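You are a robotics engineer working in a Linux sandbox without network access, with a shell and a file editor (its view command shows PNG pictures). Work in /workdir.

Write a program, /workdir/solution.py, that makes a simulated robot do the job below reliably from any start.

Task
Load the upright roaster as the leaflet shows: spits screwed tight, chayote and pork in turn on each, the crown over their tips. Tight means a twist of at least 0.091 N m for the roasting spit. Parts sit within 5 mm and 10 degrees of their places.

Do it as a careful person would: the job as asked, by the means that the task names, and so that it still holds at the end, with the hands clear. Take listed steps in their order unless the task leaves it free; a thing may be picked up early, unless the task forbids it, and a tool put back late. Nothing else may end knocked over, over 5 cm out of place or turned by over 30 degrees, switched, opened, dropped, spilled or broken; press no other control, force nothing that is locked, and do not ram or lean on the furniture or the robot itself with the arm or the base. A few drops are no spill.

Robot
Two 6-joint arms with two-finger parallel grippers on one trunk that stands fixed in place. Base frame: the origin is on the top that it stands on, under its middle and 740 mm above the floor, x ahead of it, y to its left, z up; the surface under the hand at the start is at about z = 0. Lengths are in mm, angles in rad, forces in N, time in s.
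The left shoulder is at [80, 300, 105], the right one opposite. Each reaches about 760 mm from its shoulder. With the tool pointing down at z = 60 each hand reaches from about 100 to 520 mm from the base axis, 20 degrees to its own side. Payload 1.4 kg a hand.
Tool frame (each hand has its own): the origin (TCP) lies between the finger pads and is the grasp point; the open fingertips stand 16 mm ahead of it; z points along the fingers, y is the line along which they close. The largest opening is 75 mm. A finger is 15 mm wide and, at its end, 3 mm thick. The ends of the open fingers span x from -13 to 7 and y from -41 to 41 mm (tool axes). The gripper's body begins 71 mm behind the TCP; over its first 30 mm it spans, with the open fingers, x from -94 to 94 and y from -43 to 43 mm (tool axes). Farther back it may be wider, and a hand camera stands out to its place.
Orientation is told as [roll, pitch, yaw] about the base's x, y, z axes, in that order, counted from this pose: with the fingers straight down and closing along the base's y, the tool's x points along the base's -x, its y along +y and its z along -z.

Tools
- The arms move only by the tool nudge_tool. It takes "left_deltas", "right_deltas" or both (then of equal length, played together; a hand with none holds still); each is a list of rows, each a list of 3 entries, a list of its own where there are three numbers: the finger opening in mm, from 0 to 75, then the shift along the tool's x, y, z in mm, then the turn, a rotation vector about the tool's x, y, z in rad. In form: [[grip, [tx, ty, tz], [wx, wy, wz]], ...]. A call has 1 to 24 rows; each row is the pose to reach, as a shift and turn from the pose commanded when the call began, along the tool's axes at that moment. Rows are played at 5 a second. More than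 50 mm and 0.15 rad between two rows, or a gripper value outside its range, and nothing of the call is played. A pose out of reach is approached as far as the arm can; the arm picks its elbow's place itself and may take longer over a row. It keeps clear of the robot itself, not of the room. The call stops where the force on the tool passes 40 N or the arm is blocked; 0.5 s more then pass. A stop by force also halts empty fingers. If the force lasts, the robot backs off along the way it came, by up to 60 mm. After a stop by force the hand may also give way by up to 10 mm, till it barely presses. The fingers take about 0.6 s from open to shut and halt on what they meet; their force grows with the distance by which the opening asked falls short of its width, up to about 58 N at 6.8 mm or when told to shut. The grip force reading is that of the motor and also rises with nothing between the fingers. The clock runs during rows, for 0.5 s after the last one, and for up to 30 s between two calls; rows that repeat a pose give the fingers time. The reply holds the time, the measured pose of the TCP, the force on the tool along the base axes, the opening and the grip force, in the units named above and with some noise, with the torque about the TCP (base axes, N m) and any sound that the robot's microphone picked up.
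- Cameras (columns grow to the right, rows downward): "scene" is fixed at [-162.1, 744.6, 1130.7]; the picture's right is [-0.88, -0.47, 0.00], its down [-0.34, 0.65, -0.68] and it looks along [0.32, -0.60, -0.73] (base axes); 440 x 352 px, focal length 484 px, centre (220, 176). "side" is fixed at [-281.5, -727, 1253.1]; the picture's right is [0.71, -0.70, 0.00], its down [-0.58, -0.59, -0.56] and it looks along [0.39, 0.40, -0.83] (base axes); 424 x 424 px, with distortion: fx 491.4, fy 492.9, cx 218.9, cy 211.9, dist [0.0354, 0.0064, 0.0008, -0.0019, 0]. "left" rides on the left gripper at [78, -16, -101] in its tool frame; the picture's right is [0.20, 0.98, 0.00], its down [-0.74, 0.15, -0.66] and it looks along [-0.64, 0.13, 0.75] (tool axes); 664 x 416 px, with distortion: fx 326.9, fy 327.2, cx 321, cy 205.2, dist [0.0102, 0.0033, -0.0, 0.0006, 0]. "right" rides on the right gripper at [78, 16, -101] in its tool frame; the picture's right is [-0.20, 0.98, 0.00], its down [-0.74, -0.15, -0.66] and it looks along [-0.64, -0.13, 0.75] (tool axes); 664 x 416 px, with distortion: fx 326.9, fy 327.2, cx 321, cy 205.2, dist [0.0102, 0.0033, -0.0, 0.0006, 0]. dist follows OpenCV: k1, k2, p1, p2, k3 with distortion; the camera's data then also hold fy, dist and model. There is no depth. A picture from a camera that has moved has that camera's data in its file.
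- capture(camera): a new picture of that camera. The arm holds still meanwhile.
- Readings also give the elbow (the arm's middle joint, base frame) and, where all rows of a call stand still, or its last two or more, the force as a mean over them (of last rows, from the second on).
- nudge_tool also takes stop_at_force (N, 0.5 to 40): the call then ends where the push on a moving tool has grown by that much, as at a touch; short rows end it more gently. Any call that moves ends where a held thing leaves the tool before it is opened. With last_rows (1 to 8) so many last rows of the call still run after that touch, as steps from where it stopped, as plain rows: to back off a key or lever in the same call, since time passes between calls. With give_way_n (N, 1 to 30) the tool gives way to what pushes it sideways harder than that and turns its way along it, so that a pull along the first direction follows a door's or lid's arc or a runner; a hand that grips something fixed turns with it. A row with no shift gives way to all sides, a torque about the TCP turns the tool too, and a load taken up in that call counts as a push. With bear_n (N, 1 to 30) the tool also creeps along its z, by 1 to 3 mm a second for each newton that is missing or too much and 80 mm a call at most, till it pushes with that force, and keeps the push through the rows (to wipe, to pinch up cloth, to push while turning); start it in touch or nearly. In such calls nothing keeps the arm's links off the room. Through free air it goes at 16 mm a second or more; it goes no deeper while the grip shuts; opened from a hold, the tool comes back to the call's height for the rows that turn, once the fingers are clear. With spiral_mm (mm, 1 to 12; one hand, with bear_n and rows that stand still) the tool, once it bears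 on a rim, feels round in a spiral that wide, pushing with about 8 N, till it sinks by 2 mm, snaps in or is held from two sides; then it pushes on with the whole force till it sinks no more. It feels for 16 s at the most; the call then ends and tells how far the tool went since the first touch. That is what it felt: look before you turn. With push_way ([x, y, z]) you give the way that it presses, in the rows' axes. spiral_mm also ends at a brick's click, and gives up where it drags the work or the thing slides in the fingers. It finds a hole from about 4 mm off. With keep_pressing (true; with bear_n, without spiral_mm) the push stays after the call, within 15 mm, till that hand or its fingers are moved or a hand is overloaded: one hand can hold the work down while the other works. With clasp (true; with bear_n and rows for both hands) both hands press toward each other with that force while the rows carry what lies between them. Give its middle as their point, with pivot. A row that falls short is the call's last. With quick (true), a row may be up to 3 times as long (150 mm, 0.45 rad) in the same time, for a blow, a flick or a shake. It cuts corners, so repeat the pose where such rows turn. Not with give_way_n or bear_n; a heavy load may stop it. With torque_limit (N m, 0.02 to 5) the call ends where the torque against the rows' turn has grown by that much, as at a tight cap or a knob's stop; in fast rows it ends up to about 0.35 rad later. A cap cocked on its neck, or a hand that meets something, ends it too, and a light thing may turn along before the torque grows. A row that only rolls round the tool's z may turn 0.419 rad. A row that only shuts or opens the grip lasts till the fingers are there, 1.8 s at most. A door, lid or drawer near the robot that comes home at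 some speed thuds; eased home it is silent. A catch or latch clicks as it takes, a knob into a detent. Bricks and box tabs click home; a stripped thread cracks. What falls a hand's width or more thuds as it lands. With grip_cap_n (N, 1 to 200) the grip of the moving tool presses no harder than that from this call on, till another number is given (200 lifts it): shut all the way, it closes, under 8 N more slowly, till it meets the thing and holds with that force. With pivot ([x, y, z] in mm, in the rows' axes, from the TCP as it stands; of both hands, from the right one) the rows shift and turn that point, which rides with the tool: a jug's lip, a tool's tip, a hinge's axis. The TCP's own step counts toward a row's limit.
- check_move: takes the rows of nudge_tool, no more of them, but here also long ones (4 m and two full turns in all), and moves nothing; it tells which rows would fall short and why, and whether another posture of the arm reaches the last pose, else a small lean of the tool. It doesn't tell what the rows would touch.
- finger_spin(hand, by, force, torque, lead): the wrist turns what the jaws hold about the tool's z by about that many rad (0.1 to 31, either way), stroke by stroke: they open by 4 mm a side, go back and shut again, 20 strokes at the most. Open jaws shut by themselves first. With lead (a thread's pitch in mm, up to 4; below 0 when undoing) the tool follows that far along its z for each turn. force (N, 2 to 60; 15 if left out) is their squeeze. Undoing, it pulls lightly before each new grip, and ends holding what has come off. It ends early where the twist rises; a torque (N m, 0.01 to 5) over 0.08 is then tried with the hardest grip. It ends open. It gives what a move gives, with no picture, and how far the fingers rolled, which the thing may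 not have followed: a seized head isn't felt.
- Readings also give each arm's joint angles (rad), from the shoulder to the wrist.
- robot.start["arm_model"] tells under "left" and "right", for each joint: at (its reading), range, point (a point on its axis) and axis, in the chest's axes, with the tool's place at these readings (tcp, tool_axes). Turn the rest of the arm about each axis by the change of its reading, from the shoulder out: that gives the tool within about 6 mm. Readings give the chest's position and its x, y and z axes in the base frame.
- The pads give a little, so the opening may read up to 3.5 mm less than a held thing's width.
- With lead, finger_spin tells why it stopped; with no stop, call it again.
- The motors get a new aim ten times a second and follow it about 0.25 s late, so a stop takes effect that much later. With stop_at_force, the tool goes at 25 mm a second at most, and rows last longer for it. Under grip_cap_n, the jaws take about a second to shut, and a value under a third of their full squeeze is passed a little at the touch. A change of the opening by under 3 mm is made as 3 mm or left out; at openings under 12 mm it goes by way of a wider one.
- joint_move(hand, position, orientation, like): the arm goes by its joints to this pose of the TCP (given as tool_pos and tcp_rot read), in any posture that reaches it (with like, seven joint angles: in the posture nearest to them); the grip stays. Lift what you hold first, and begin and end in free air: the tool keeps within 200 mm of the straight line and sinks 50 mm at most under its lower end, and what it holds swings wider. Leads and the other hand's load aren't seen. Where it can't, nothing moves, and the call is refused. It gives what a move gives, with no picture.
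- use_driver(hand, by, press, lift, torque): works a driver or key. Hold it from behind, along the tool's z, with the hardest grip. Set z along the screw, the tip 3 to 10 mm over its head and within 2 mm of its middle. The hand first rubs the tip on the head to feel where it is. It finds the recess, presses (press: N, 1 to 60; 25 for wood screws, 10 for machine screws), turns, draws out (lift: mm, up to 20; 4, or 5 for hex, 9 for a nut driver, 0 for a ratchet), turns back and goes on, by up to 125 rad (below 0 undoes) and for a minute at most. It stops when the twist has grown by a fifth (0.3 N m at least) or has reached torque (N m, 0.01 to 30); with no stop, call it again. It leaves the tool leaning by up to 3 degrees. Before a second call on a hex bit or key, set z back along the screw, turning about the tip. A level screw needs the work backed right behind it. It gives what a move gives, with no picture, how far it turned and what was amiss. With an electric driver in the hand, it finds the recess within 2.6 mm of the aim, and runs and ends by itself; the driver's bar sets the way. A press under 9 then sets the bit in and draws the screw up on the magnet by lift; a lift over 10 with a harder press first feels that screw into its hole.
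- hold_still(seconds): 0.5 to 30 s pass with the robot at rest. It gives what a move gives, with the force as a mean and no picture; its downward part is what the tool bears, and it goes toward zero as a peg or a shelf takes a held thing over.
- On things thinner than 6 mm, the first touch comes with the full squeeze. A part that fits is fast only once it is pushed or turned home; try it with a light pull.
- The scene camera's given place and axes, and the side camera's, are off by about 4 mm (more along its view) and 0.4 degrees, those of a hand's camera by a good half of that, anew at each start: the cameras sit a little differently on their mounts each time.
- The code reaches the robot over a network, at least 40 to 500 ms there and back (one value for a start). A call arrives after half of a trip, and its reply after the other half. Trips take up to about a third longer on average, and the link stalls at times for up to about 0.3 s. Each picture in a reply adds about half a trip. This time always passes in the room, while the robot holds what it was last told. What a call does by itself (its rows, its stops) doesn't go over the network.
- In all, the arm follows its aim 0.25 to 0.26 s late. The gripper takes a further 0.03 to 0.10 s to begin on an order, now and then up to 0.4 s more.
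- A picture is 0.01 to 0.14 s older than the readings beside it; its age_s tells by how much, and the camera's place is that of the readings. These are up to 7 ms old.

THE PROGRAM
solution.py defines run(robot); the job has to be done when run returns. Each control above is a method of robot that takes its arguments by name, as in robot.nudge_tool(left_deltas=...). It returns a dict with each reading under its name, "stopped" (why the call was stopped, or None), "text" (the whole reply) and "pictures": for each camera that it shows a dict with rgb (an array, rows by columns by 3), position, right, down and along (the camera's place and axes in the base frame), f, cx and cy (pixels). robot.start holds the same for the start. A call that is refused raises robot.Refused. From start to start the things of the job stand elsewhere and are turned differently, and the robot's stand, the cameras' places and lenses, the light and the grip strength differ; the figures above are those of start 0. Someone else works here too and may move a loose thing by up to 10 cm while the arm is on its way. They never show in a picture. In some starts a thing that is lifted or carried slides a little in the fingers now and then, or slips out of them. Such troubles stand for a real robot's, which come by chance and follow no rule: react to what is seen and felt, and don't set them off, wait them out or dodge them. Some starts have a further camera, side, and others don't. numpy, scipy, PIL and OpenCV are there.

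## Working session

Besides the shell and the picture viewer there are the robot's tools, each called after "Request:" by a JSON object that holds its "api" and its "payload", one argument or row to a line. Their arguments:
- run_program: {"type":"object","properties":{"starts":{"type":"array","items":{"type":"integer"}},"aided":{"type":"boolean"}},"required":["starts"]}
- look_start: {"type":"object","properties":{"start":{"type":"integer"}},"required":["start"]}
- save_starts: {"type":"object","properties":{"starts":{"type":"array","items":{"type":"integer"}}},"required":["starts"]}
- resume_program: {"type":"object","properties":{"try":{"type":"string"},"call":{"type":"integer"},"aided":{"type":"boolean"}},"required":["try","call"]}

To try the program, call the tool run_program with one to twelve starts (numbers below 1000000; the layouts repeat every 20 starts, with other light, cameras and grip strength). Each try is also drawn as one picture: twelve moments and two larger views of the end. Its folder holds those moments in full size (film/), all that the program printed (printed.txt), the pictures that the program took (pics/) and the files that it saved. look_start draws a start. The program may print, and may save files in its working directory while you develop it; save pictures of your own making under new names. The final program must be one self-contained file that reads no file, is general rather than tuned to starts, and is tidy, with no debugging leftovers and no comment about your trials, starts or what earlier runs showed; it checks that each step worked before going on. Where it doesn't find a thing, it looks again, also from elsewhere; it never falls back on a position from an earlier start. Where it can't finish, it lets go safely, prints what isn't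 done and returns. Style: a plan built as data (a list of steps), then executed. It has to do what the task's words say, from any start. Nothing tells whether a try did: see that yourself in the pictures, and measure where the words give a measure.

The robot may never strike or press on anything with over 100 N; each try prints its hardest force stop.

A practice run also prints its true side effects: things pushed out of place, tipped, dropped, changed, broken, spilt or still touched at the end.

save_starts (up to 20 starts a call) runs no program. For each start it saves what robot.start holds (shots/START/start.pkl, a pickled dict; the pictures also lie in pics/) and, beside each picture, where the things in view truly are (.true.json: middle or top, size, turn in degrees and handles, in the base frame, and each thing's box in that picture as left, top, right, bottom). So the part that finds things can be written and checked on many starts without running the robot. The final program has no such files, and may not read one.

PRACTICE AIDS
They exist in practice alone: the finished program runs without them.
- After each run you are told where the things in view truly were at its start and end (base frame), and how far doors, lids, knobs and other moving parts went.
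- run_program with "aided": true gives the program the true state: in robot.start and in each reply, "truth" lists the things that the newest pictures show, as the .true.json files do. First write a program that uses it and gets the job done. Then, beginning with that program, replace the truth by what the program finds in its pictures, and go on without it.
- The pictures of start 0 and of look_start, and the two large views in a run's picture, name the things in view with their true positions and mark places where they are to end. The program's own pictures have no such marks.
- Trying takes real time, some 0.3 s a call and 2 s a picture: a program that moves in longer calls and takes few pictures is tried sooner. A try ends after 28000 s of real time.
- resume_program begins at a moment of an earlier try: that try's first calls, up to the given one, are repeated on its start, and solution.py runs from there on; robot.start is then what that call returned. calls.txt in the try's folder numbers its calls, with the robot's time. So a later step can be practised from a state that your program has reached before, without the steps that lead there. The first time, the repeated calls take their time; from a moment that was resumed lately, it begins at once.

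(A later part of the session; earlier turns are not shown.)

```bash
cd /workdir; cat > lg.sh <<'E'
#!/bin/bash
# lg.sh run step [-a]: log from step on
f=$(ls -d /workdir/runs/$1* | tail -1)/log.txt
if [ "$3" = "-a" ]; then sed -n "/=== step $2 /,\$p" $f; else sed -n "/=== step $2 /,\$p" $f | grep -v '^ *[0-9.]* *#[0-9]'; fi | grep -v "< sight_held\|> sight\|> peek\|< peek\|> loose\|> best_\|> settle\|> lower\|stroke_room\|best_turn\|> let_go\|< loose" | sed 's/; the commanded.*//; s/stopped in row/STOP/; s/the force on the tool changed by as much as was asked/touch/; s/{.grip_cap_n.: 200}//; s/nudge //; s/stop_at_force/s/; s/  */ /g; s/ cpu[0-9.]*//; s/fits\///; s/\[ /[/g; s/ \]/]/g' | cut -c1-${W:-170}
E
./lg.sh 034_start22 1 -a | sed -n '/< fetch/,$p' | head -150 | grep -v "stock\|#.* gap 75"
```

```text
 238.6 < fetch right
 238.6 > line_up right 0 6 20.00 [[1.50,0.50,3],[1,2,0]]
 241.3 #128 r 10 p [389.6 -9.9 151.5] F [-2.8 -3.9 -2.9] Tz 0.02 gap 5.8 50.5 
 241.3 fit 129_005_spit spit@[386. -7.3 65.5] tilt1 yaw-25 moved [-0.5 -0.9 2.3] turn [0.6 -0.8 0.] share 0.59 vs truth [-1.8 -2.8 2.5] tilt0 yaw73
 241.3 fit 129_006_roast roast@[386.6 44.6 0.] tilt0 yaw-86 moved [-1.9 -0. 0.] turn [0. 0. 0.3] share 0.75 vs truth [-0.4 -1.4 0.] tilt0 yaw-176
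 244.4 #130 r 11 p [382. -1.2 111.1] F [2.2 2.2 1.] Tz 0.04 gap 5.8 49.9 
 245.6 #131 r 3 p [384.8 -1.5 113.] F [-3.1 -2.6 -3.3] Tz -0.02 gap 5.8 50.3 
 246.7 #132 r 2 p [385.2 -1.7 113.7] F [-4.1 -4.4 -1.8] Tz 0.02 gap 5.8 50.0 
 247.7 #133 r 2 p [387.3 -2.1 113.4] F [0.3 1. 0.4] Tz -0.02 gap 5.8 49.8 
 247.7 < settle [-1.5 -0. -1.4]
 249.5 #134 r 14 {'s': 4} p [384.9 -2.4 109.6] F [2.3 2.1 3.9] Tz -0.03 gap 5.8 49.8 STOP 6 (right hand): touch
 250.3 #135 joint r p [385. -2.6 109.6] F [1. 0.2 0.4] Tz 0.03 gap 5.8 50.3 
 250.3 < lower 2.83
 251.3 #136 r 2 p [388.9 -4.1 117.4] F [-4.6 -2.3 -2.4] Tz -0.01 gap 5.8 50.1 
 251.3 > line_up right 0 6 18.00 [[1.50,0.50,0],[1,2,0]]
 252.8 #137 r 4 p [394.7 -8.7 150.3] F [-4.3 -3. -3.1] Tz -0.05 gap 5.8 50.2 
 252.8 fit 138_007_spit spit@[391.9 -5.7 61.1] tilt1 yaw-26 moved [1.4 1.2 -0.] turn [0.7 -0.6 0.] share 0.58 vs truth [0.1 -4.5 -0.9] tilt1 yaw73
 252.8 fit 138_008_roast roast@[388.4 42.4 0.] tilt0 yaw-86 moved [1.8 -2.2 0.] turn [0. 0. -0.4] share 0.75 vs truth [1.4 -3.6 0.] tilt0 yaw-176
 255.9 #139 r 11 p [394.8 -11.3 110.7] F [2. 1.7 -0.6] Tz -0.05 gap 5.8 50.3 
 256.9 #140 r 2 p [394.5 -10.5 110.7] F [-1.8 -2.3 -2.5] Tz 0.03 gap 5.8 50.4 
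 258.0 #141 r 2 p [395.1 -11.5 111.6] F [3.2 2.1 0.1] Tz 0.00 gap 5.8 50.0 
 259.1 #142 r 2 p [394.3 -10. 114.7] F [-2.2 -1.7 -1.8] Tz 0.02 gap 5.8 50.2 
 260.1 #143 r 2 p [397.4 -9.1 118.1] F [-0.9 -0.2 0.1] Tz -0.02 gap 5.8 50.0 
 261.3 #144 r 3 p [395.3 -10.4 115.9] F [2.5 1.6 0.4] Tz 0.04 gap 5.8 49.9 
 261.3 < settle [2.8 2.2 4.7]
 263.0 #145 r 18 {'s': 4} p [394. -11.1 109.9] F [3.8 3. 2.] Tz -0.02 gap 5.8 50.1 STOP 5 (right hand): touch
 263.8 #146 joint r p [394. -11. 109.6] F [1. 0. 0.1] Tz -0.01 gap 5.8 50.2 
 263.8 < lower 12.13
 279.9 #147 r 3 {'bear_n': 8, 'spiral_mm': 5, 'push_way': [0.2219026836583125, -0.002028347433407138, 0.9750667078676859]} p [395.6 -12.1 100.1] F [0. 3.3 3.3] Tz 0.03 ga
 280.7 #148 joint r p [395.4 -11.9 100.3] F [-0.3 0.2 1.4] Tz -0.02 gap 5.8 49.8 
 280.7 < set_spit TROUBLE the right hand was stopped: STOP 3 (right hand): it sank and bears again, or is held from two sides
 280.7 > recover
 281.9 #149 l 2 p [187.7 488.2 150.5] F [-0.2 0. 0.7] Tz 0.02 gap 33.7 0.0 
 283.7 #150 l 6 p [186.7 486.4 190.] F [-1.8 -1.7 -1.6] Tz -0.02 gap 33.7 0.0 
 285.1 #151 r 4 p [395.5 -14. 116.4] F [-0.3 -0.1 -2.3] Tz 0.04 gap 6.1 49.9 
 285.1 > put_aside right
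 285.1 > lay_down right spit@[290. -67.6 0.] tilt0 yaw0
 287.7 #152 r 10 p [292.6 -69.5 112.] F [1.3 1.3 0.5] Tz 0.04 gap 6.1 49.8 
 287.7 fit 153_009_spit spit@[289. -67.2 24.4] tilt0 yaw-29 moved [1.5 1.1 0.7] turn [0.6 -0.6 -0.] share 0.50 vs truth [0.2 -2.4 0.4] tilt1 yaw72
 287.7 < settle [-1.1 0.3 -0.8]
 289.4 #154 r 4 {'s': 8} p [292.9 -69.1 93.5] F [0.5 -0.1 0.4] Tz 0.04 gap 6.1 50.1 
 291.7 #155 r 15 {'s': 4} p [292.4 -68.6 88.3] F [0. -0.4 1.3] Tz 0.01 gap 6.1 49.9 STOP 8 (right hand): touch
 292.5 #156 joint r p [292.3 -68.6 88.4] F [0.7 -0.3 -0.2] Tz 0.01 gap 6.1 49.6 
 292.5 < lower 0.52
 293.7 #157 r 2 p [292.3 -68.6 88.4] F [-0.2 -0.7 -0.5] Tz 0.02 gap 24.1 0.1 
 295.9 #158 r 8 p [292.4 -69.5 138.1] F [-1.3 -2.7 -1.3] Tz -0.02 gap 24.1 0.0 
 295.9 < let_go spit@[288.8 -67.3 0.5] tilt0 yaw-30
 295.9 > look_round [288.8 -67.3 0.]
 301.4 #160 r 14 p [232.9 -44. 156.5] F [-0.7 -0.4 0.4] Tz 0.01 gap 24.1 0.1 
 304.0 #162 r 9 p [361.2 -82.1 258.4] F [-0.7 -0.7 -0.5] Tz 0.01 gap 24.1 0.1 
 309.6 #164 r 24 p [376. -97.6 252.1] F [-0.6 -1.9 -3.4] Tz 0.01 gap 24.1 0.1 
 311.0 #165 r 4 p [380. -89.8 265.9] F [-1.4 -2.2 -2.4] Tz -0.02 gap 24.1 0.2 
 311.0 < look_round None
 311.0 < recover None
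 311.0 > set_spit 0
 311.0 > fetch Spit 0
 311.0 > stand_up [spit@[368. 272.3 26.2] tilt96 yaw-22,spit@[394.9 471.3 23.1] tilt97 yaw171] {right,left}
 311.0 < best_pinch [left,spit@[368. 272.3 26.2] tilt96 yaw-22,25]
 320.6 #167 r 24 p [211.5 -483.7 158.6] F [1.3 -1.2 2.1] Tz 0.03 gap 24.1 0.0 
 322.0 #168 r 4 p [188.2 -489.4 149.7] F [1.7 -1.4 0.8] Tz 0.02 gap 24.1 0.0 
 325.4 fit 170_010_spit spit@[365.9 273.1 26.2] tilt96 yaw-22 moved [-2.1 0.8 0.] turn [-0. 0. -0.4] share 0.60 
 327.1 #171 l 4 p [451.5 237. 53.3] F [4.5 -0.9 -0.3] Tz 0.03 gap 20.1 0.1 
 328.2 #172 l 2 p [453.1 235.9 53.4] F [1.6 -0.1 -0.2] Tz 0.03 gap 20.1 0.1 
 328.2 < settle [-0.3 -0.8 -1.3]
 329.9 #173 l 5 {'s': 8} p [452.8 235.5 33.] F [-0.6 0.3 1.] Tz 0.04 gap 20.1 0.1 
 332.6 #174 l 13 {'s': 4} p [453.4 235.6 26.3] F [-3.7 0.7 0.3] Tz 0.01 gap 20.1 0.1 STOP 10 (left hand): touch
 333.4 #175 joint l p [454.1 235.6 27.] F [-3.4 0.5 -1.4] Tz -0.02 gap 20.1 0.0 
 333.4 < lower 2.28
 334.4 #176 l 2 p [454.3 235.7 27.6] F [-3. 0.8 -0.7] Tz 0.00 gap 20.1 0.0 
 334.4 > pinch left
 336.2 #177 l 5 p [454.1 235.2 27.8] F [4.3 -0.4 0.5] Tz -0.06 gap 6.8 3.3 
 337.2 #178 l 2 p [454.1 235.2 27.8] F [4.4 -1. 0.] Tz 0.01 gap 6.8 3.6 
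 341.2 #179 l 17 p [400.7 259.2 141.8] F [0.3 -0.5 -2.] Tz 0.01 gap 6.8 4.2 
 341.2 > straighten left 97.00 1.00
 341.2 fit 180_011_spit spit@[399.3 258.6 33.9] tilt2 yaw-22 moved [-0.8 -0. -2.2] turn [0.4 1.2 0.] share 0.45 
 341.2 > put_aside left {right,left}
 341.2 < best_hold [right,spit@[190. 12.4 0.] tilt0 yaw0,[5,7]]
 341.2 > lay_down left spit@[190. 12.4 0.] tilt0 yaw0
 347.4 #181 l 24 p [194.1 21.9 135.6] F [0.2 -2.4 0.1] Tz 0.02 gap 6.8 3.2 
 348.4 #182 l 2 p [194.9 20.1 135.] F [1.8 -2.7 0.1] Tz 0.00 gap 6.8 3.5 
 348.4 fit 183_012_spit spit@[188.1 15. 22.5] tilt1 yaw-170 moved [-1.4 -0.8 -1.2] turn [-0.7 0.9 0.] share 0.48 
 349.7 #184 l 2 p [194.4 18.1 136.8] F [-0.7 2.3 -2.7] Tz -0.02 gap 6.8 3.6 
 349.7 < settle [-1.3 0.5 -0.7]
 351.2 #185 l 4 {'s': 8} p [196.3 20.8 118.4] F [-0.5 -2. 4.4] Tz 0.00 gap 6.8 3.6 
 354.8 #186 l 15 {'s': 4} p [194.8 20.6 104.5] F [0.8 1. 5.6] Tz -0.03 gap 6.8 3.9 
 356.9 #187 l 2 p [195.6 20.9 105.2] F [-1.1 2.5 -0.7] Tz -0.04 gap 23.8 0.0 
 359.1 #188 l 8 p [196.5 20.9 153.8] F [-1. 3.4 -1.8] Tz 0.01 gap 23.8 0.2 
 359.1 < let_go spit@[190.5 16.7 -8.1] tilt1 yaw-170
 359.1 < best_hold [right,spit@[190.5 16.7 0.] tilt0 yaw0,[5,7]]
 359.1 > take_hold right spit@[190.5 16.7 0.] tilt0 yaw0 [5,7]
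 364.9 #189 l 24 p [228.9 460.8 152.1] F [0.9 0.8 1.5] Tz -0.05 gap 23.8 0.2 
 366.5 #190 l 5 p [188.5 489.7 150.7] F [0.8 1.8 1.5] Tz 0.01 gap 23.8 0.1 
 371.8 fit 192_013_spit spit@[187. 15. 0.] tilt0 yaw0 moved [-3.6 -1.6 0.] turn [0. 0. 0.] share 0.44 
 373.2 #193 r 3 p [186.8 11.4 142.2] F [0.5 1.2 -0.2] Tz -0.01 gap 24.1 0.1 
 374.4 #194 r 3 p [189. 12.3 142.8] F [0.8 1.3 1.1] Tz 0.00 gap 24.1 0.1 
 375.6 #195 r 3 p [191.3 12.3 143.7] F [-1.3 -0.8 -0.7] Tz -0.02 gap 24.1 0.0 
 376.6 #196 r 2 p [191.8 11.4 144.] F [-1.3 -1.6 -1.5] Tz 0.01 gap 24.1 0.0 
 377.7 #197 r 2 p [193.4 11.6 143.8] F [0.3 0.7 0.4] Tz 0.00 gap 24.1 0.1 
 377.7 < settle [-1.2 0. 2.1]
 380.3 #198 r 10 {'s': 8} p [191.8 11.8 96.6] F [0.6 -0.5 1.3] Tz 0.01 gap 24.1 0.1 
 382.1 #199 r 6 {'s': 4} p [192.6 12.7 92.1] F [0.8 0.3 1.2] Tz 0.00 gap 24.1 0.0 
 384.1 #200 r 6 p [192.4 13. 91.6] F [0.8 0.4 2.5] Tz -0.01 gap 6.1 49.7 
 385.7 #201 r 5 p [191.1 11.6 114.8] F [0.6 1. -2.2] Tz 0.01 gap 6.1 50.5 
 385.7 < fetch right
 385.7 > line_up right 0 6 20.00 [[1.50,0.50,3],[1,2,0]]
 388.4 #202 r 10 p [389.1 -11.6 151.3] F [-1.7 -2.1 -1.7] Tz -0.05 gap 6.1 49.8 
 388.4 fit 203_014_spit spit@[384.3 -8.1 63.9] tilt1 yaw-26 moved [-1. -0.3 2.3] turn [0.9 0.1 -0.] share 0.59 
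 388.4 fit 203_015_roast roast@[385.6 33.5 0.] tilt0 yaw-85 moved [-2.8 -8.9 0.] turn [0. 0. 1.2] share 0.75 vs truth [-0.4 -1.5 0.] tilt0 yaw-175
 391.3 #204 r 10 p [380.9 -12. 111.9] F [3.6 3. 0.7] Tz -0.02 gap 6.1 50.3 
 392.5 #205 r 3 p [384.7 -11.5 113.7] F [-3.6 -2.8 -3.2] Tz -0.04 gap 6.1 50.0 
 393.5 #206 r 2 p [387.4 -11.1 114.8] F [-3.4 -3.9 -2.3] Tz 0.03 gap 6.1 49.5 
 394.5 #207 r 2 p [386.3 -14.5 116.6] F [-2.5 -1.8 -2.5] Tz -0.02 gap 6.1 50.0 
 395.5 #208 r 2 p [386.4 -12.6 116.6] F [-0.7 -0.4 -1.2] Tz 0.02 gap 6.1 49.7 
 395.5 < settle [-1.5 0.4 1.]
 397.0 #209 r 16 {'s': 4} p [385.3 -12.8 113.5] F [0.3 0. -1.2] Tz -0.03 gap 6.1 50.0 STOP 4 (right hand): touch
 397.8 #210 joint r p [385. -13.3 112.9] F [-0.6 -1.1 -0.4] Tz 0.00 gap 6.1 50.0 
 397.8 < lower 5.30
 398.8 #211 r 2 p [388.3 -13.4 122.5] F [-2.6 -2.2 -1.8] Tz -0.02 gap 6.1 49.7 
 398.8 > line_up right 0 6 18.00 [[1.50,0.50,0],[1,2,0]]
 400.2 #212 r 4 p [393.8 -18. 154.1] F [1.6 0.9 -0.4] Tz -0.07 gap 6.1 50.2 
 400.2 fit 213_016_spit spit@[392.6 -14.3 61.3] tilt2 yaw-26 moved [2.9 1.9 0.] turn [0.8 -1.1 0.] share 0.51 
 400.2 fit 213_017_roast roast@[387.1 32. 0.] tilt0 yaw-85 moved [1.5 -1.5 0.] turn [0. 0. 0.] share 0.75 vs truth [1.1 -3. 0.] tilt0 yaw-175
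 403.3 #214 r 11 p [393.8 -21.3 116.] F [3.1 3.2 0.6] Tz 0.01 gap 6.1 49.9 
 404.4 #215 r 2 p [393.5 -21.7 114.8] F [2.7 3.9 0.4] Tz -0.02 gap 6.1 50.0 
 405.4 #216 r 2 p [393.9 -21.4 115.6] F [-3.5 -1.5 -3.2] Tz 0.00 gap 6.1 49.8 
 405.4 < settle [-0.3 -0.3 -1.3]
 408.2 #217 r 15 {'s': 4} p [395.5 -20.5 104.] F [1.9 1.8 -1.2] Tz 0.04 gap 5.8 49.6 STOP 11 (right hand): touch
 409.0 #218 joint r p [395.4 -20.6 103.5] F [0.3 0.3 -0.5] Tz 0.00 gap 5.8 49.5 
 409.0 < lower 2.61
 409.0 > mount right 0
 410.2 #219 r 2 p [395.7 -20.3 103.8] F [-1.4 -2.1 -1.7] Tz -0.04 gap 20.1 0.0 
 412.2 #220 r 7 p [395.6 -22. 148.] F [-4.3 -3.5 -1.9] Tz -0.06 gap 20.1 0.1 
 412.2 < set_spit None
 412.2 === step 2 screw spit 1 tight call 220
 412.2 > screw_tight 0
 412.2 < best_hold [right,spit@[391.6 -19.8 10.] tilt0 yaw-85,[13,13]]
 412.2 > take_hold right spit@[391.6 -19.8 10.] tilt0 yaw-85 [13,13]
 414.1 fit 222_018_spit spit@[392.7 -19.5 10.] tilt0 yaw-85 moved [1.1 0.4 0.] turn [0. 0. 0.] share 0.50 
 415.6 #223 r 3 p [394.4 -23.9 135.5] F [0.8 0.2 -0.8] Tz -0.04 gap 24.1 0.0 
 416.6 #224 r 2 p [396.6 -21.6 137.3] F [1.6 3.8 1.3] Tz -0.01 gap 24.1 0.0 
 416.6 < settle [0.8 0.3 -0.4]
 419.0 #225 r 9 {'s': 8} p [394.6 -21.7 91.2] F [2.9 3.1 0.5] Tz -0.02 gap 24.1 0.1 
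 420.6 #226 r 5 {'s': 4} p [394.7 -21.4 87.1] F [2.9 1.4 0.9] Tz -0.03 gap 24.1 0.2 
```

```bash
cd /workdir && ls && wc -l src/*
```

```text
__pycache__
build.py
cal.py
cal2.py
cal3.py
cfg.json
collect.py
dev.py
ds.py
ed.py
exp.py
fing.py
fits.py
harness.py
last.sh
lg.sh
lib.py
mont.py
pics
runs
shots
solution.py
src
start0
stub.py
t1.py
t10.py
t11.py
t12.py
t13.py
t14.py
t15.py
t16.py
t17.py
t18.py
t19.py
t2.py
t20.py
t21.py
t22.py
t23.py
t24.py
t25.py
t26.py
t27.py
t3.py
t30.py
t31.py
t32.py
t4.py
t5.py
t6.py
t7.py
t8.py
t9.py
up.py
v
x_fric.py
x_pinch.py
  118 src/a_base.py
  170 src/b_view.py
  297 src/c_arm.py
  153 src/d_foot.py
  299 src/d_parts.py
  150 src/d_stock.py
  121 src/e_room.py
   70 src/f_cal.py
  585 src/g_job.py
 1963 total
```

```bash
cd /workdir && cat src/a_base.py src/c_arm.py
```

```text
"""Load the upright roaster: three spits, four layers of rounds, the crown."""
import contextlib
import copy
import itertools
from functools import cached_property, lru_cache

import cv2
import numpy as np
from scipy import ndimage
from scipy.spatial import ConvexHull

# ---------------------------------------------------------------- the parts (mm)
FOOT_R, RIM_Z, FLOOR_Z = 98.0, 22.0, 8.0
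STUD_CIRCLE, STUD_R, STUD_H = 52.0, 3.0, 12.0
NUT_R, NUT_H, ROD_R, SPIT_L = 14.0, 22.0, 3.0, 112.0
ROUND_R, ROUND_H, HOLE_R = 20.0, 17.0, 5.0
CROWN_H, KNOB_R, KNOB_Z = 6.5, 12.0, 30.0
BOARD_Z, TABLE_HALF = 10.0, 555.0

# ---------------------------------------------------------------- the robot
HANDS = ("left", "right")
JOINTS = [0, 1, 3, 4, 5, 6]
TIP_Z, OPEN = 16.0, 75.0
DOWN = np.diag([-1.0, 1.0, -1.0])
X, Y, Z = np.eye(3)
PAD, PINCH, NOTHING = 10.0 * Z, 11.0 * Z, np.zeros((0, 4))
DEG = np.pi / 180


class Trouble(Exception):
    """A step did not work this time."""


class NoWay(Trouble):
    """No clear way leads to a posture."""


class Missing(Trouble):
    """A thing is not where it was."""


class Slipped(Trouble):
    """The fingers have lost their hold."""


# ---------------------------------------------------------------- geometry
def norm(v):
    return np.linalg.norm(v, axis=-1)


def unit(v):
    v = np.asarray(v, float)
    return v / np.maximum(norm(v), 1e-12)[..., None]


def skew(v):
    m = np.zeros(v.shape + (3,))
    m[..., 2, 1], m[..., 0, 2], m[..., 1, 0] = v[..., 0], v[..., 1], v[..., 2]
    return m - np.swapaxes(m, -1, -2)


def rot(v):
    """Rotation matrices of rotation vectors."""
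    v = np.asarray(v, float)
    a = norm(v)[..., None, None]
    k = skew(unit(v))
    return np.eye(3) + np.sin(a) * k + (1 - np.cos(a)) * (k @ k)


def rotvec(m):
    """Rotation vectors of rotation matrices."""
    v = np.stack([m[..., 2, 1] - m[..., 1, 2], m[..., 0, 2] - m[..., 2, 0], m[..., 1, 0] - m[..., 0, 1]], -1)
    return unit(v) * np.arctan2(norm(v), np.trace(m, axis1=-2, axis2=-1) - 1)[..., None]


def turn_onto(a, b):
    """The least rotation that takes direction a to direction b."""
    c = np.cross(unit(a), unit(b))
    return rot(unit(c) * np.arctan2(norm(c), np.dot(unit(a), unit(b))))


def orthonormal(m):
    u, _, vt = np.linalg.svd(m)
    return u @ vt


def wrap(a, period=2 * np.pi):
    return (a + period / 2) % period - period / 2


def heading(a):
    a = np.asarray(a, float)
    return np.stack([np.cos(a), np.sin(a), 0 * a], -1)


def bearing(v):
    return np.arctan2(v[..., 1], v[..., 0])


def at_height(p, z):
    return np.array([p[0], p[1], z], float)


def apart(a, b):
    """Distance seen from above."""
    return norm(np.asarray(a)[..., :2] - np.asarray(b)[..., :2])


def circle(centre, radius, axis=Z, n=48):
    return centre + radius * heading(np.arange(n) * 2 * np.pi / n) @ turn_onto(Z, axis).T


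def tool_axes(yaw, pitch=0.0, lean=0.0):
    """Fingers down, heading along yaw, swung forward by pitch and to the left by lean."""
    yaw, pitch, lean = (np.asarray(a, float)[..., None] for a in np.broadcast_arrays(yaw, pitch, lean))
    return rot(yaw * Z) @ rot(-pitch * Y) @ rot(lean * X) @ DOWN


# ---------------------------------------------------------------- the arms
def slab(*edges):
    """Corners of a convex piece of the hand, from edges (x, z, least y, greatest y) in tool axes."""
    return np.array([[x, y, z] for x, z, *ys in edges for y in ys], float)


FINGER = (slab((7, 16, 0, 3), (-6, 16, 0, 3), (8, -16, 0, 7), (-43, -16, 0, 7)),
          slab((8, -16, 0, 7), (-43, -16, 0, 7), (9, -54, 0, 26), (9, -68, 0, 26), (-96, -44, 0, 26), (-96, -68, 0, 26)))
SLIDE = slab((8, -60, -48, 48), (-96, -60, -48, 48), (0, -130, -34, 34), (-96, -130, -34, 34))
CAMERA = slab((76, -100, -40, 40), (92, -85, -40, 40), (107, -102, -40, 40), (90, -120, -40, 40))
BRACKET = slab((-15, -104, -14, 14), (-15, -118, -14, 14), (80, -100, -22, 22), (80, -112, -22, 22))
WRIST = slab((-8, -130, -36, 36), (-80, -130, -36, 36), (-8, -270, -36, 36), (-80, -270, -36, 36))
LEAST_REACH = 150.0
HAND_BALLS = np.array([[-10, 0, -20], [-45, -25, -65], [-45, 25, -65], [-44, 0, -110], [20, 0, -110], [80, 0, -105]])


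def fingers(gap):
    return [(part + gap / 2 * Y) * [1, side, 1] for side in (-1, 1) for part in FINGER]


@lru_cache(maxsize=None)
def hand_shape(gap):
    """The hand's convex pieces as (lowest corner, highest corner, faces), and points on their edges."""
    parts = fingers(gap) + [SLIDE, CAMERA, BRACKET, WRIST]
    hulls = [(part.min(0), part.max(0), np.unique(ConvexHull(part).equations.round(4), axis=0)) for part in parts]
    blades = [part[2:4] + t * (part[6:8] - part[2:4]) for part in parts[0:4:2] for t in (0.25, 0.5, 0.75)]
    return hulls, np.concatenate(parts + blades)


class Chain:
    """An arm's kinematics; all methods take whole batches of postures."""

    def __init__(self, model, chest, chest_axes):
        self.at, self.range = np.array(model["at"])[JOINTS], np.array(model["range"])[JOINTS]
        self.points = np.array(model["point"])[JOINTS] @ chest_axes + chest
        self.axes = unit(np.array(model["axis"])[JOINTS] @ chest_axes)
        self.tcp = np.array(model["tcp"]) @ chest_axes + chest
        self.tool = orthonormal((np.array(model["tool_axes"]) @ chest_axes).T)
        self.base = self.points[0]

    def bent(self, offsets, tilt, shift, about):
        """This chain with its joints' zeros off and its base tilted, so placed that at one posture its TCP is off by a shift."""
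        chain, turn = copy.copy(self), rot([*tilt, 0])
        chain.at, chain.axes, chain.tool = self.at - offsets, self.axes @ turn.T, turn @ self.tool
        move = self.pose(about)[0] + shift - turn @ self.pose(about + offsets)[0]
        chain.points, chain.tcp = self.points @ turn.T + move, turn @ self.tcp + move
        return chain

    def links(self, q):
        """TCP, tool axes, and each joint's axis and point."""
        q = np.asarray(q, float)
        turns = rot(self.axes * (q - self.at)[..., None])
        m, t = np.broadcast_to(np.eye(3), q.shape[:-1] + (3, 3)), np.zeros(q.shape[:-1] + (3,))
        axes, points = [], []
        for i in range(6):
            axes.append(m @ self.axes[i])
            points.append(m @ self.points[i] + t)
            m = m @ turns[..., i, :, :]
            t = points[-1] - m @ self.points[i]
        return m @ self.tcp + t, m @ self.tool, np.stack(axes, -2), np.stack(points, -2)

    def pose(self, q):
        return self.links(q)[:2]

    def guess(self, p, axes):
        wrist = p + axes @ (self.tool.T @ (self.points[5] - self.tcp))
        swing = bearing(wrist - self.base)
        q = np.tile([0.0, 0.3, 1.5, 1.0, np.pi / 2, 0.0], swing.shape + (1,))
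        q[..., 0] = self.at[0] + np.sign(self.axes[0, 2]) * (swing - bearing(self.points[5] - self.base))
        closing = np.einsum("...ij,...i->...j", rot(swing[..., None] * Z), axes[..., 1])
        q[..., 5] = np.sign(self.axes[5, 2]) * wrap(bearing(closing) - np.pi / 2)
        return q

    def solve(self, p, axes, q=None):
        """Postures for tool poses, and the slack of each (below 0: out of reach)."""
        shape = np.broadcast_shapes(np.shape(p)[:-1], np.shape(axes)[:-2])
        p, axes = np.broadcast_to(p, shape + (3,)).reshape(-1, 3), np.broadcast_to(axes, shape + (3, 3)).reshape(-1, 3, 3)
        q = self.guess(p, axes) if q is None else np.array(np.broadcast_to(q, shape + (6,))).reshape(-1, 6)
        busy = np.arange(len(q))
        for _ in range(20):
            tcp, now, a, o = self.links(q[busy])
            error = np.concatenate([p[busy] - tcp, 200 * rotvec(axes[busy] @ np.swapaxes(now, 1, 2))], 1)
            jt = np.concatenate([np.cross(a, tcp[:, None] - o), 200 * a], 2)
            step = np.linalg.solve(jt @ np.swapaxes(jt, 1, 2) + 20 * np.eye(6), jt @ error[..., None])[..., 0]
            q[busy] += step / np.maximum(1, np.abs(step).max(1, keepdims=True) / 0.5)
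            busy = busy[norm(error) > 0.1]
            if not len(busy):
                break
        slack = self.slack(q)
        slack[busy] = -1.0
        return q.reshape(shape + (6,)), slack.reshape(shape)

    def slack(self, q):
        """About how many radians postures stay from the joints' ends, from full stretch and from the first axis."""
        _, _, a, o = self.links(q)
        ends = np.minimum(q - self.range[:, 0], self.range[:, 1] - q) - [0, 0, 0.2, 0, 0, 0]
        return np.minimum(ends.min(1), (np.sum(np.cross(a[:, 1], Z) * (o[:, 4] - self.base), 1) - LEAST_REACH) / 400)


class Arm:
    """One arm. Postures are joint readings; the chain turns them into true poses, the nominal chain into read ones."""

    LAG = np.array([0.05, 0.16, 0.13, 0.46, 0.48, 0.48]) * DEG

    def __init__(self, link, name):
        self.link, self.name = link, name
        self.side = 1 if name == "left" else -1
        start = link.reading
        self.chain = self.nominal = Chain(start["arm_model"][name], np.array(start["chest position"]), np.array(start["chest axes"]))
        self.lens = View(start["pictures"][name])
        self.seat = self.nominal_seat = self.chain.tool.T @ (self.lens.pos - self.chain.tcp), self.chain.tool.T @ self.lens.axes
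        self.gain, self.aim, self.sag = None, self.q, np.zeros(6)
        self.opening, self.held = OPEN, None
        self.parked = self.chain.solve(at_height(self.chain.base + [130, self.side * 190, 0], 150), tool_axes(self.side * 55 * DEG, 15 * DEG))[0]

    def read(self, key):
        return np.array(self.link.reading[f"{self.name}_{key}"], float)

    @property
    def q(self):
        roll, pitch, yaw = self.read("tcp_rot")
        axes = rot(yaw * Z) @ rot(pitch * Y) @ rot(roll * X) @ DOWN
        return self.nominal.solve(self.read("tool_pos"), axes, self.read("joint angles")[JOINTS])[0]

    @property
    def gap(self):
        return float(self.read("finger_gap"))

    @property
    def load(self):
        """Balls round what the hand holds, in tool axes."""
        return NOTHING if self.held is None else self.held.balls()

    def pose(self):
        return self.chain.pose(self.q)

    def posture(self, p, axes):
        q, slack = self.chain.solve(p, axes, self.q)
        if np.min(slack) < -0.005:
            raise Trouble(f"the {self.name} hand doesn't reach there")
        return q

    def body(self, q=None, hand=True):
        """Balls round the arm's links."""
        p, axes, _, joints = self.chain.links(self.q if q is None else q)
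        t = np.linspace(0, 1, 7)[:, None]
        links = [joints[..., i, None, :] * (1 - t) + joints[..., i + 1, None, :] * t for i in (1, 2)]
        if hand:
            links += [joints[..., 4:, :], p[..., None, :] + HAND_BALLS @ np.swapaxes(axes, -1, -2)]
        centres = np.concatenate(links, -2)
        return np.concatenate([centres, np.full(centres.shape[:-1] + (1,), 46.0)], -1)

    def camera(self, p, axes):
        """The hand camera's place and axes for a tool pose."""
        return p + axes @ self.seat[0], axes @ self.seat[1]

    def place(self, view):
        """Put a picture of this hand where the calibration says that it was taken."""
        view.tool = self.chain.pose(view.q)
        view.pos, view.axes = self.camera(*view.tool)

    def look(self):
        view = View(self.link.picture(self.name), self.gain)
        axes = view.axes @ self.nominal_seat[1].T
        view.q = self.nominal.solve(view.pos - axes @ self.nominal_seat[0], axes, self.q)[0]
        view.gap = self.gap
        view.free = self.finger_mask(view.gap)
        self.place(view)
        return view

    def finger_mask(self, gap):
        """1 where the camera sees past its own gripper."""
        free = np.ones(self.lens.raw.shape[:2], np.uint8)
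        for part in fingers(gap) + [SLIDE]:
            cv2.fillConvexPoly(free, cv2.convexHull(np.int32(np.round(self.lens.pixel((part - self.seat[0]) @ self.seat[1])))), 0)
        return cv2.erode(free, np.ones((7, 7), np.uint8))

    def send(self, rows, **options):
        """Play rows. Tells whether a stop that was asked for ended them early."""
        reply = self.link.call("nudge_tool", **{self.name + "_deltas": rows}, **options)
        why = str(reply["stopped"] or "")
        if "left the tool" in why:
            self.aim = self.q
            raise Slipped(f"the {self.name} hand lost its hold")
        if why or "out of reach" in reply["text"]:
            self.rest()
            if "as was asked" not in why:
                raise Trouble(f"the {self.name} hand was stopped: {why or 'out of reach'}")
        return bool(why)

    def play(self, postures, **options):
        """Send postures as rows."""
        lo, hi = self.chain.range.T
        postures = np.clip(postures, lo + 0.003, hi - 0.003)
        for first in range(0, len(postures), 24):
            part = postures[first:first + 24]
            (p0, axes0), (p, axes) = self.nominal.pose(self.aim), self.nominal.pose(part)
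            if self.send([[float(self.opening), a.tolist(), b.tolist()] for a, b in zip((p - p0) @ axes0, rotvec(axes0.T @ axes))], **options):
                return True
            self.aim = part[-1]
        return False

    def follow(self, postures, step=35.0, **options):
        """Play postures, filled in so that no row is too long."""
        rows = [self.aim]
        for q in postures:
            (p0, p1), (a0, a1) = self.chain.pose(np.array([rows[-1], q]))
            n = max(norm(p1 - p0) / step, norm(rotvec(a0.T @ a1)) / 0.12, np.abs(q - rows[-1]).max() / 0.12, 1)
            while True:
                line = np.linspace(rows[-1], q, int(np.ceil(n)) + 1)
                p, axes = self.chain.pose(line)
                if norm(np.diff(p, axis=0)).max() < 48 and norm(rotvec(np.swapaxes(axes[:-1], 1, 2) @ axes[1:])).max() < 0.145:
                    break
                n += 1
            rows.extend(line[1:])
        return self.play(rows[1:], **options)

    def trace(self, p, axes, rest=1, **options):
        """Lead the tool through close poses, each joint's aim ahead by what its friction holds back."""
        path = self.posture(p, axes)
        path = path + self.sag + self.LAG * np.tanh(np.diff(path, axis=0, prepend=self.q[None]) / (0.03 * DEG))
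        return self.follow(list(path) + [path[-1]] * rest, step=45.0, **options)

    def line(self, p, axes=None, step=8.0, **options):
        p0, axes0 = self.pose()
        turn = np.zeros(3) if axes is None else rotvec(axes0.T @ axes)
        n = int(np.ceil(max(norm(p - p0) / step, norm(turn) / 0.08, 1)))
        t = np.arange(1, n + 1)[:, None] / n
        return self.trace(p0 + t * (p - p0), axes0 @ rot(t * turn), **options)

    def settle(self, p, axes, point=np.zeros(3), within=1.0):
        """In free air, creep onto a pose till a point of the tool is close to where it should be; its height matters less."""
        for creep in range(6):
            now, now_axes = self.pose()
            error = now + now_axes @ point - p - axes @ point
            if norm(error * [1, 1, 0.25]) < within + 0.1 * creep:
                break
            if creep:
                self.sag = np.clip(self.sag + 0.4 * (self.posture(p, axes) - self.q), -DEG, DEG)
            self.line(p + np.clip(error[2], -1.5, 1.5) * (creep > 0) * Z, axes, step=4.0)
        return error

    def lower(self, p, axes, early=6.0, beyond=6.0):
        """Go down to a pose and a little beyond it, feeling for a touch. Tells how far above the pose it came; None without one."""
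        touched = self.pose()[0][2] > p[2] + early + 2 and self.line(p + early * Z, axes, step=5.0, rest=0, stop_at_force=8)
        if touched or self.line(p - beyond * Z, axes, step=1.2, stop_at_force=4):
            return self.pose()[0][2] - p[2]
        return None

    def feel_in(self, width):
        """Bear down on a rim and feel round for the hole."""
        self.send([[float(self.opening), [0, 0, 0], [0, 0, 0]]] * 3, bear_n=8, spiral_mm=width,
                  push_way=(-self.pose()[1][2]).tolist())
        self.rest()

    def lift(self, rise):
        """Go straight up, as far as the arm can."""
        p, axes = self.pose()
        rises = np.linspace(0, rise, 12)
        slack = self.chain.solve(p + np.outer(rises, Z), axes, self.q)[1]
        self.line(p + rises[np.cumprod(slack > min(slack[0], 0.005) - 0.002).sum() - 1] * Z)

    def rest(self):
        """Make the pose that the hand has reached its command."""
        aim = self.q
        self.link.call("joint_move", hand=self.name, position=self.read("tool_pos").tolist(),
                       orientation=self.read("tcp_rot").tolist(), like=self.read("joint angles").tolist())
        self.aim = aim

    def work_fingers(self, openings, newtons=200):
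        self.opening = openings[-1]
        self.send([[float(opening), [0, 0, 0], [0, 0, 0]] for opening in openings], grip_cap_n=newtons)

    def grip(self, opening, newtons=200):
        """Open or shut the fingers where they stand; gives the gap."""
        self.work_fingers([opening] * (2 if opening > self.gap else 6), newtons)
        return self.gap


class Link:
    """The robot, with its newest readings."""

    def __init__(self, robot):
        self.robot, self.reading = robot, dict(robot.start)

    def call(self, control, **arguments):
        try:
            reply = getattr(self.robot, control)(**arguments)
        except self.robot.Refused as refusal:
            raise Trouble(f"{control} was refused: {refusal}") from None
        self.reading.update({k: v for k, v in reply.items() if k != "pictures"})
        return reply

    def picture(self, camera):
        return self.call("capture", camera=camera)["pictures"][camera]
```

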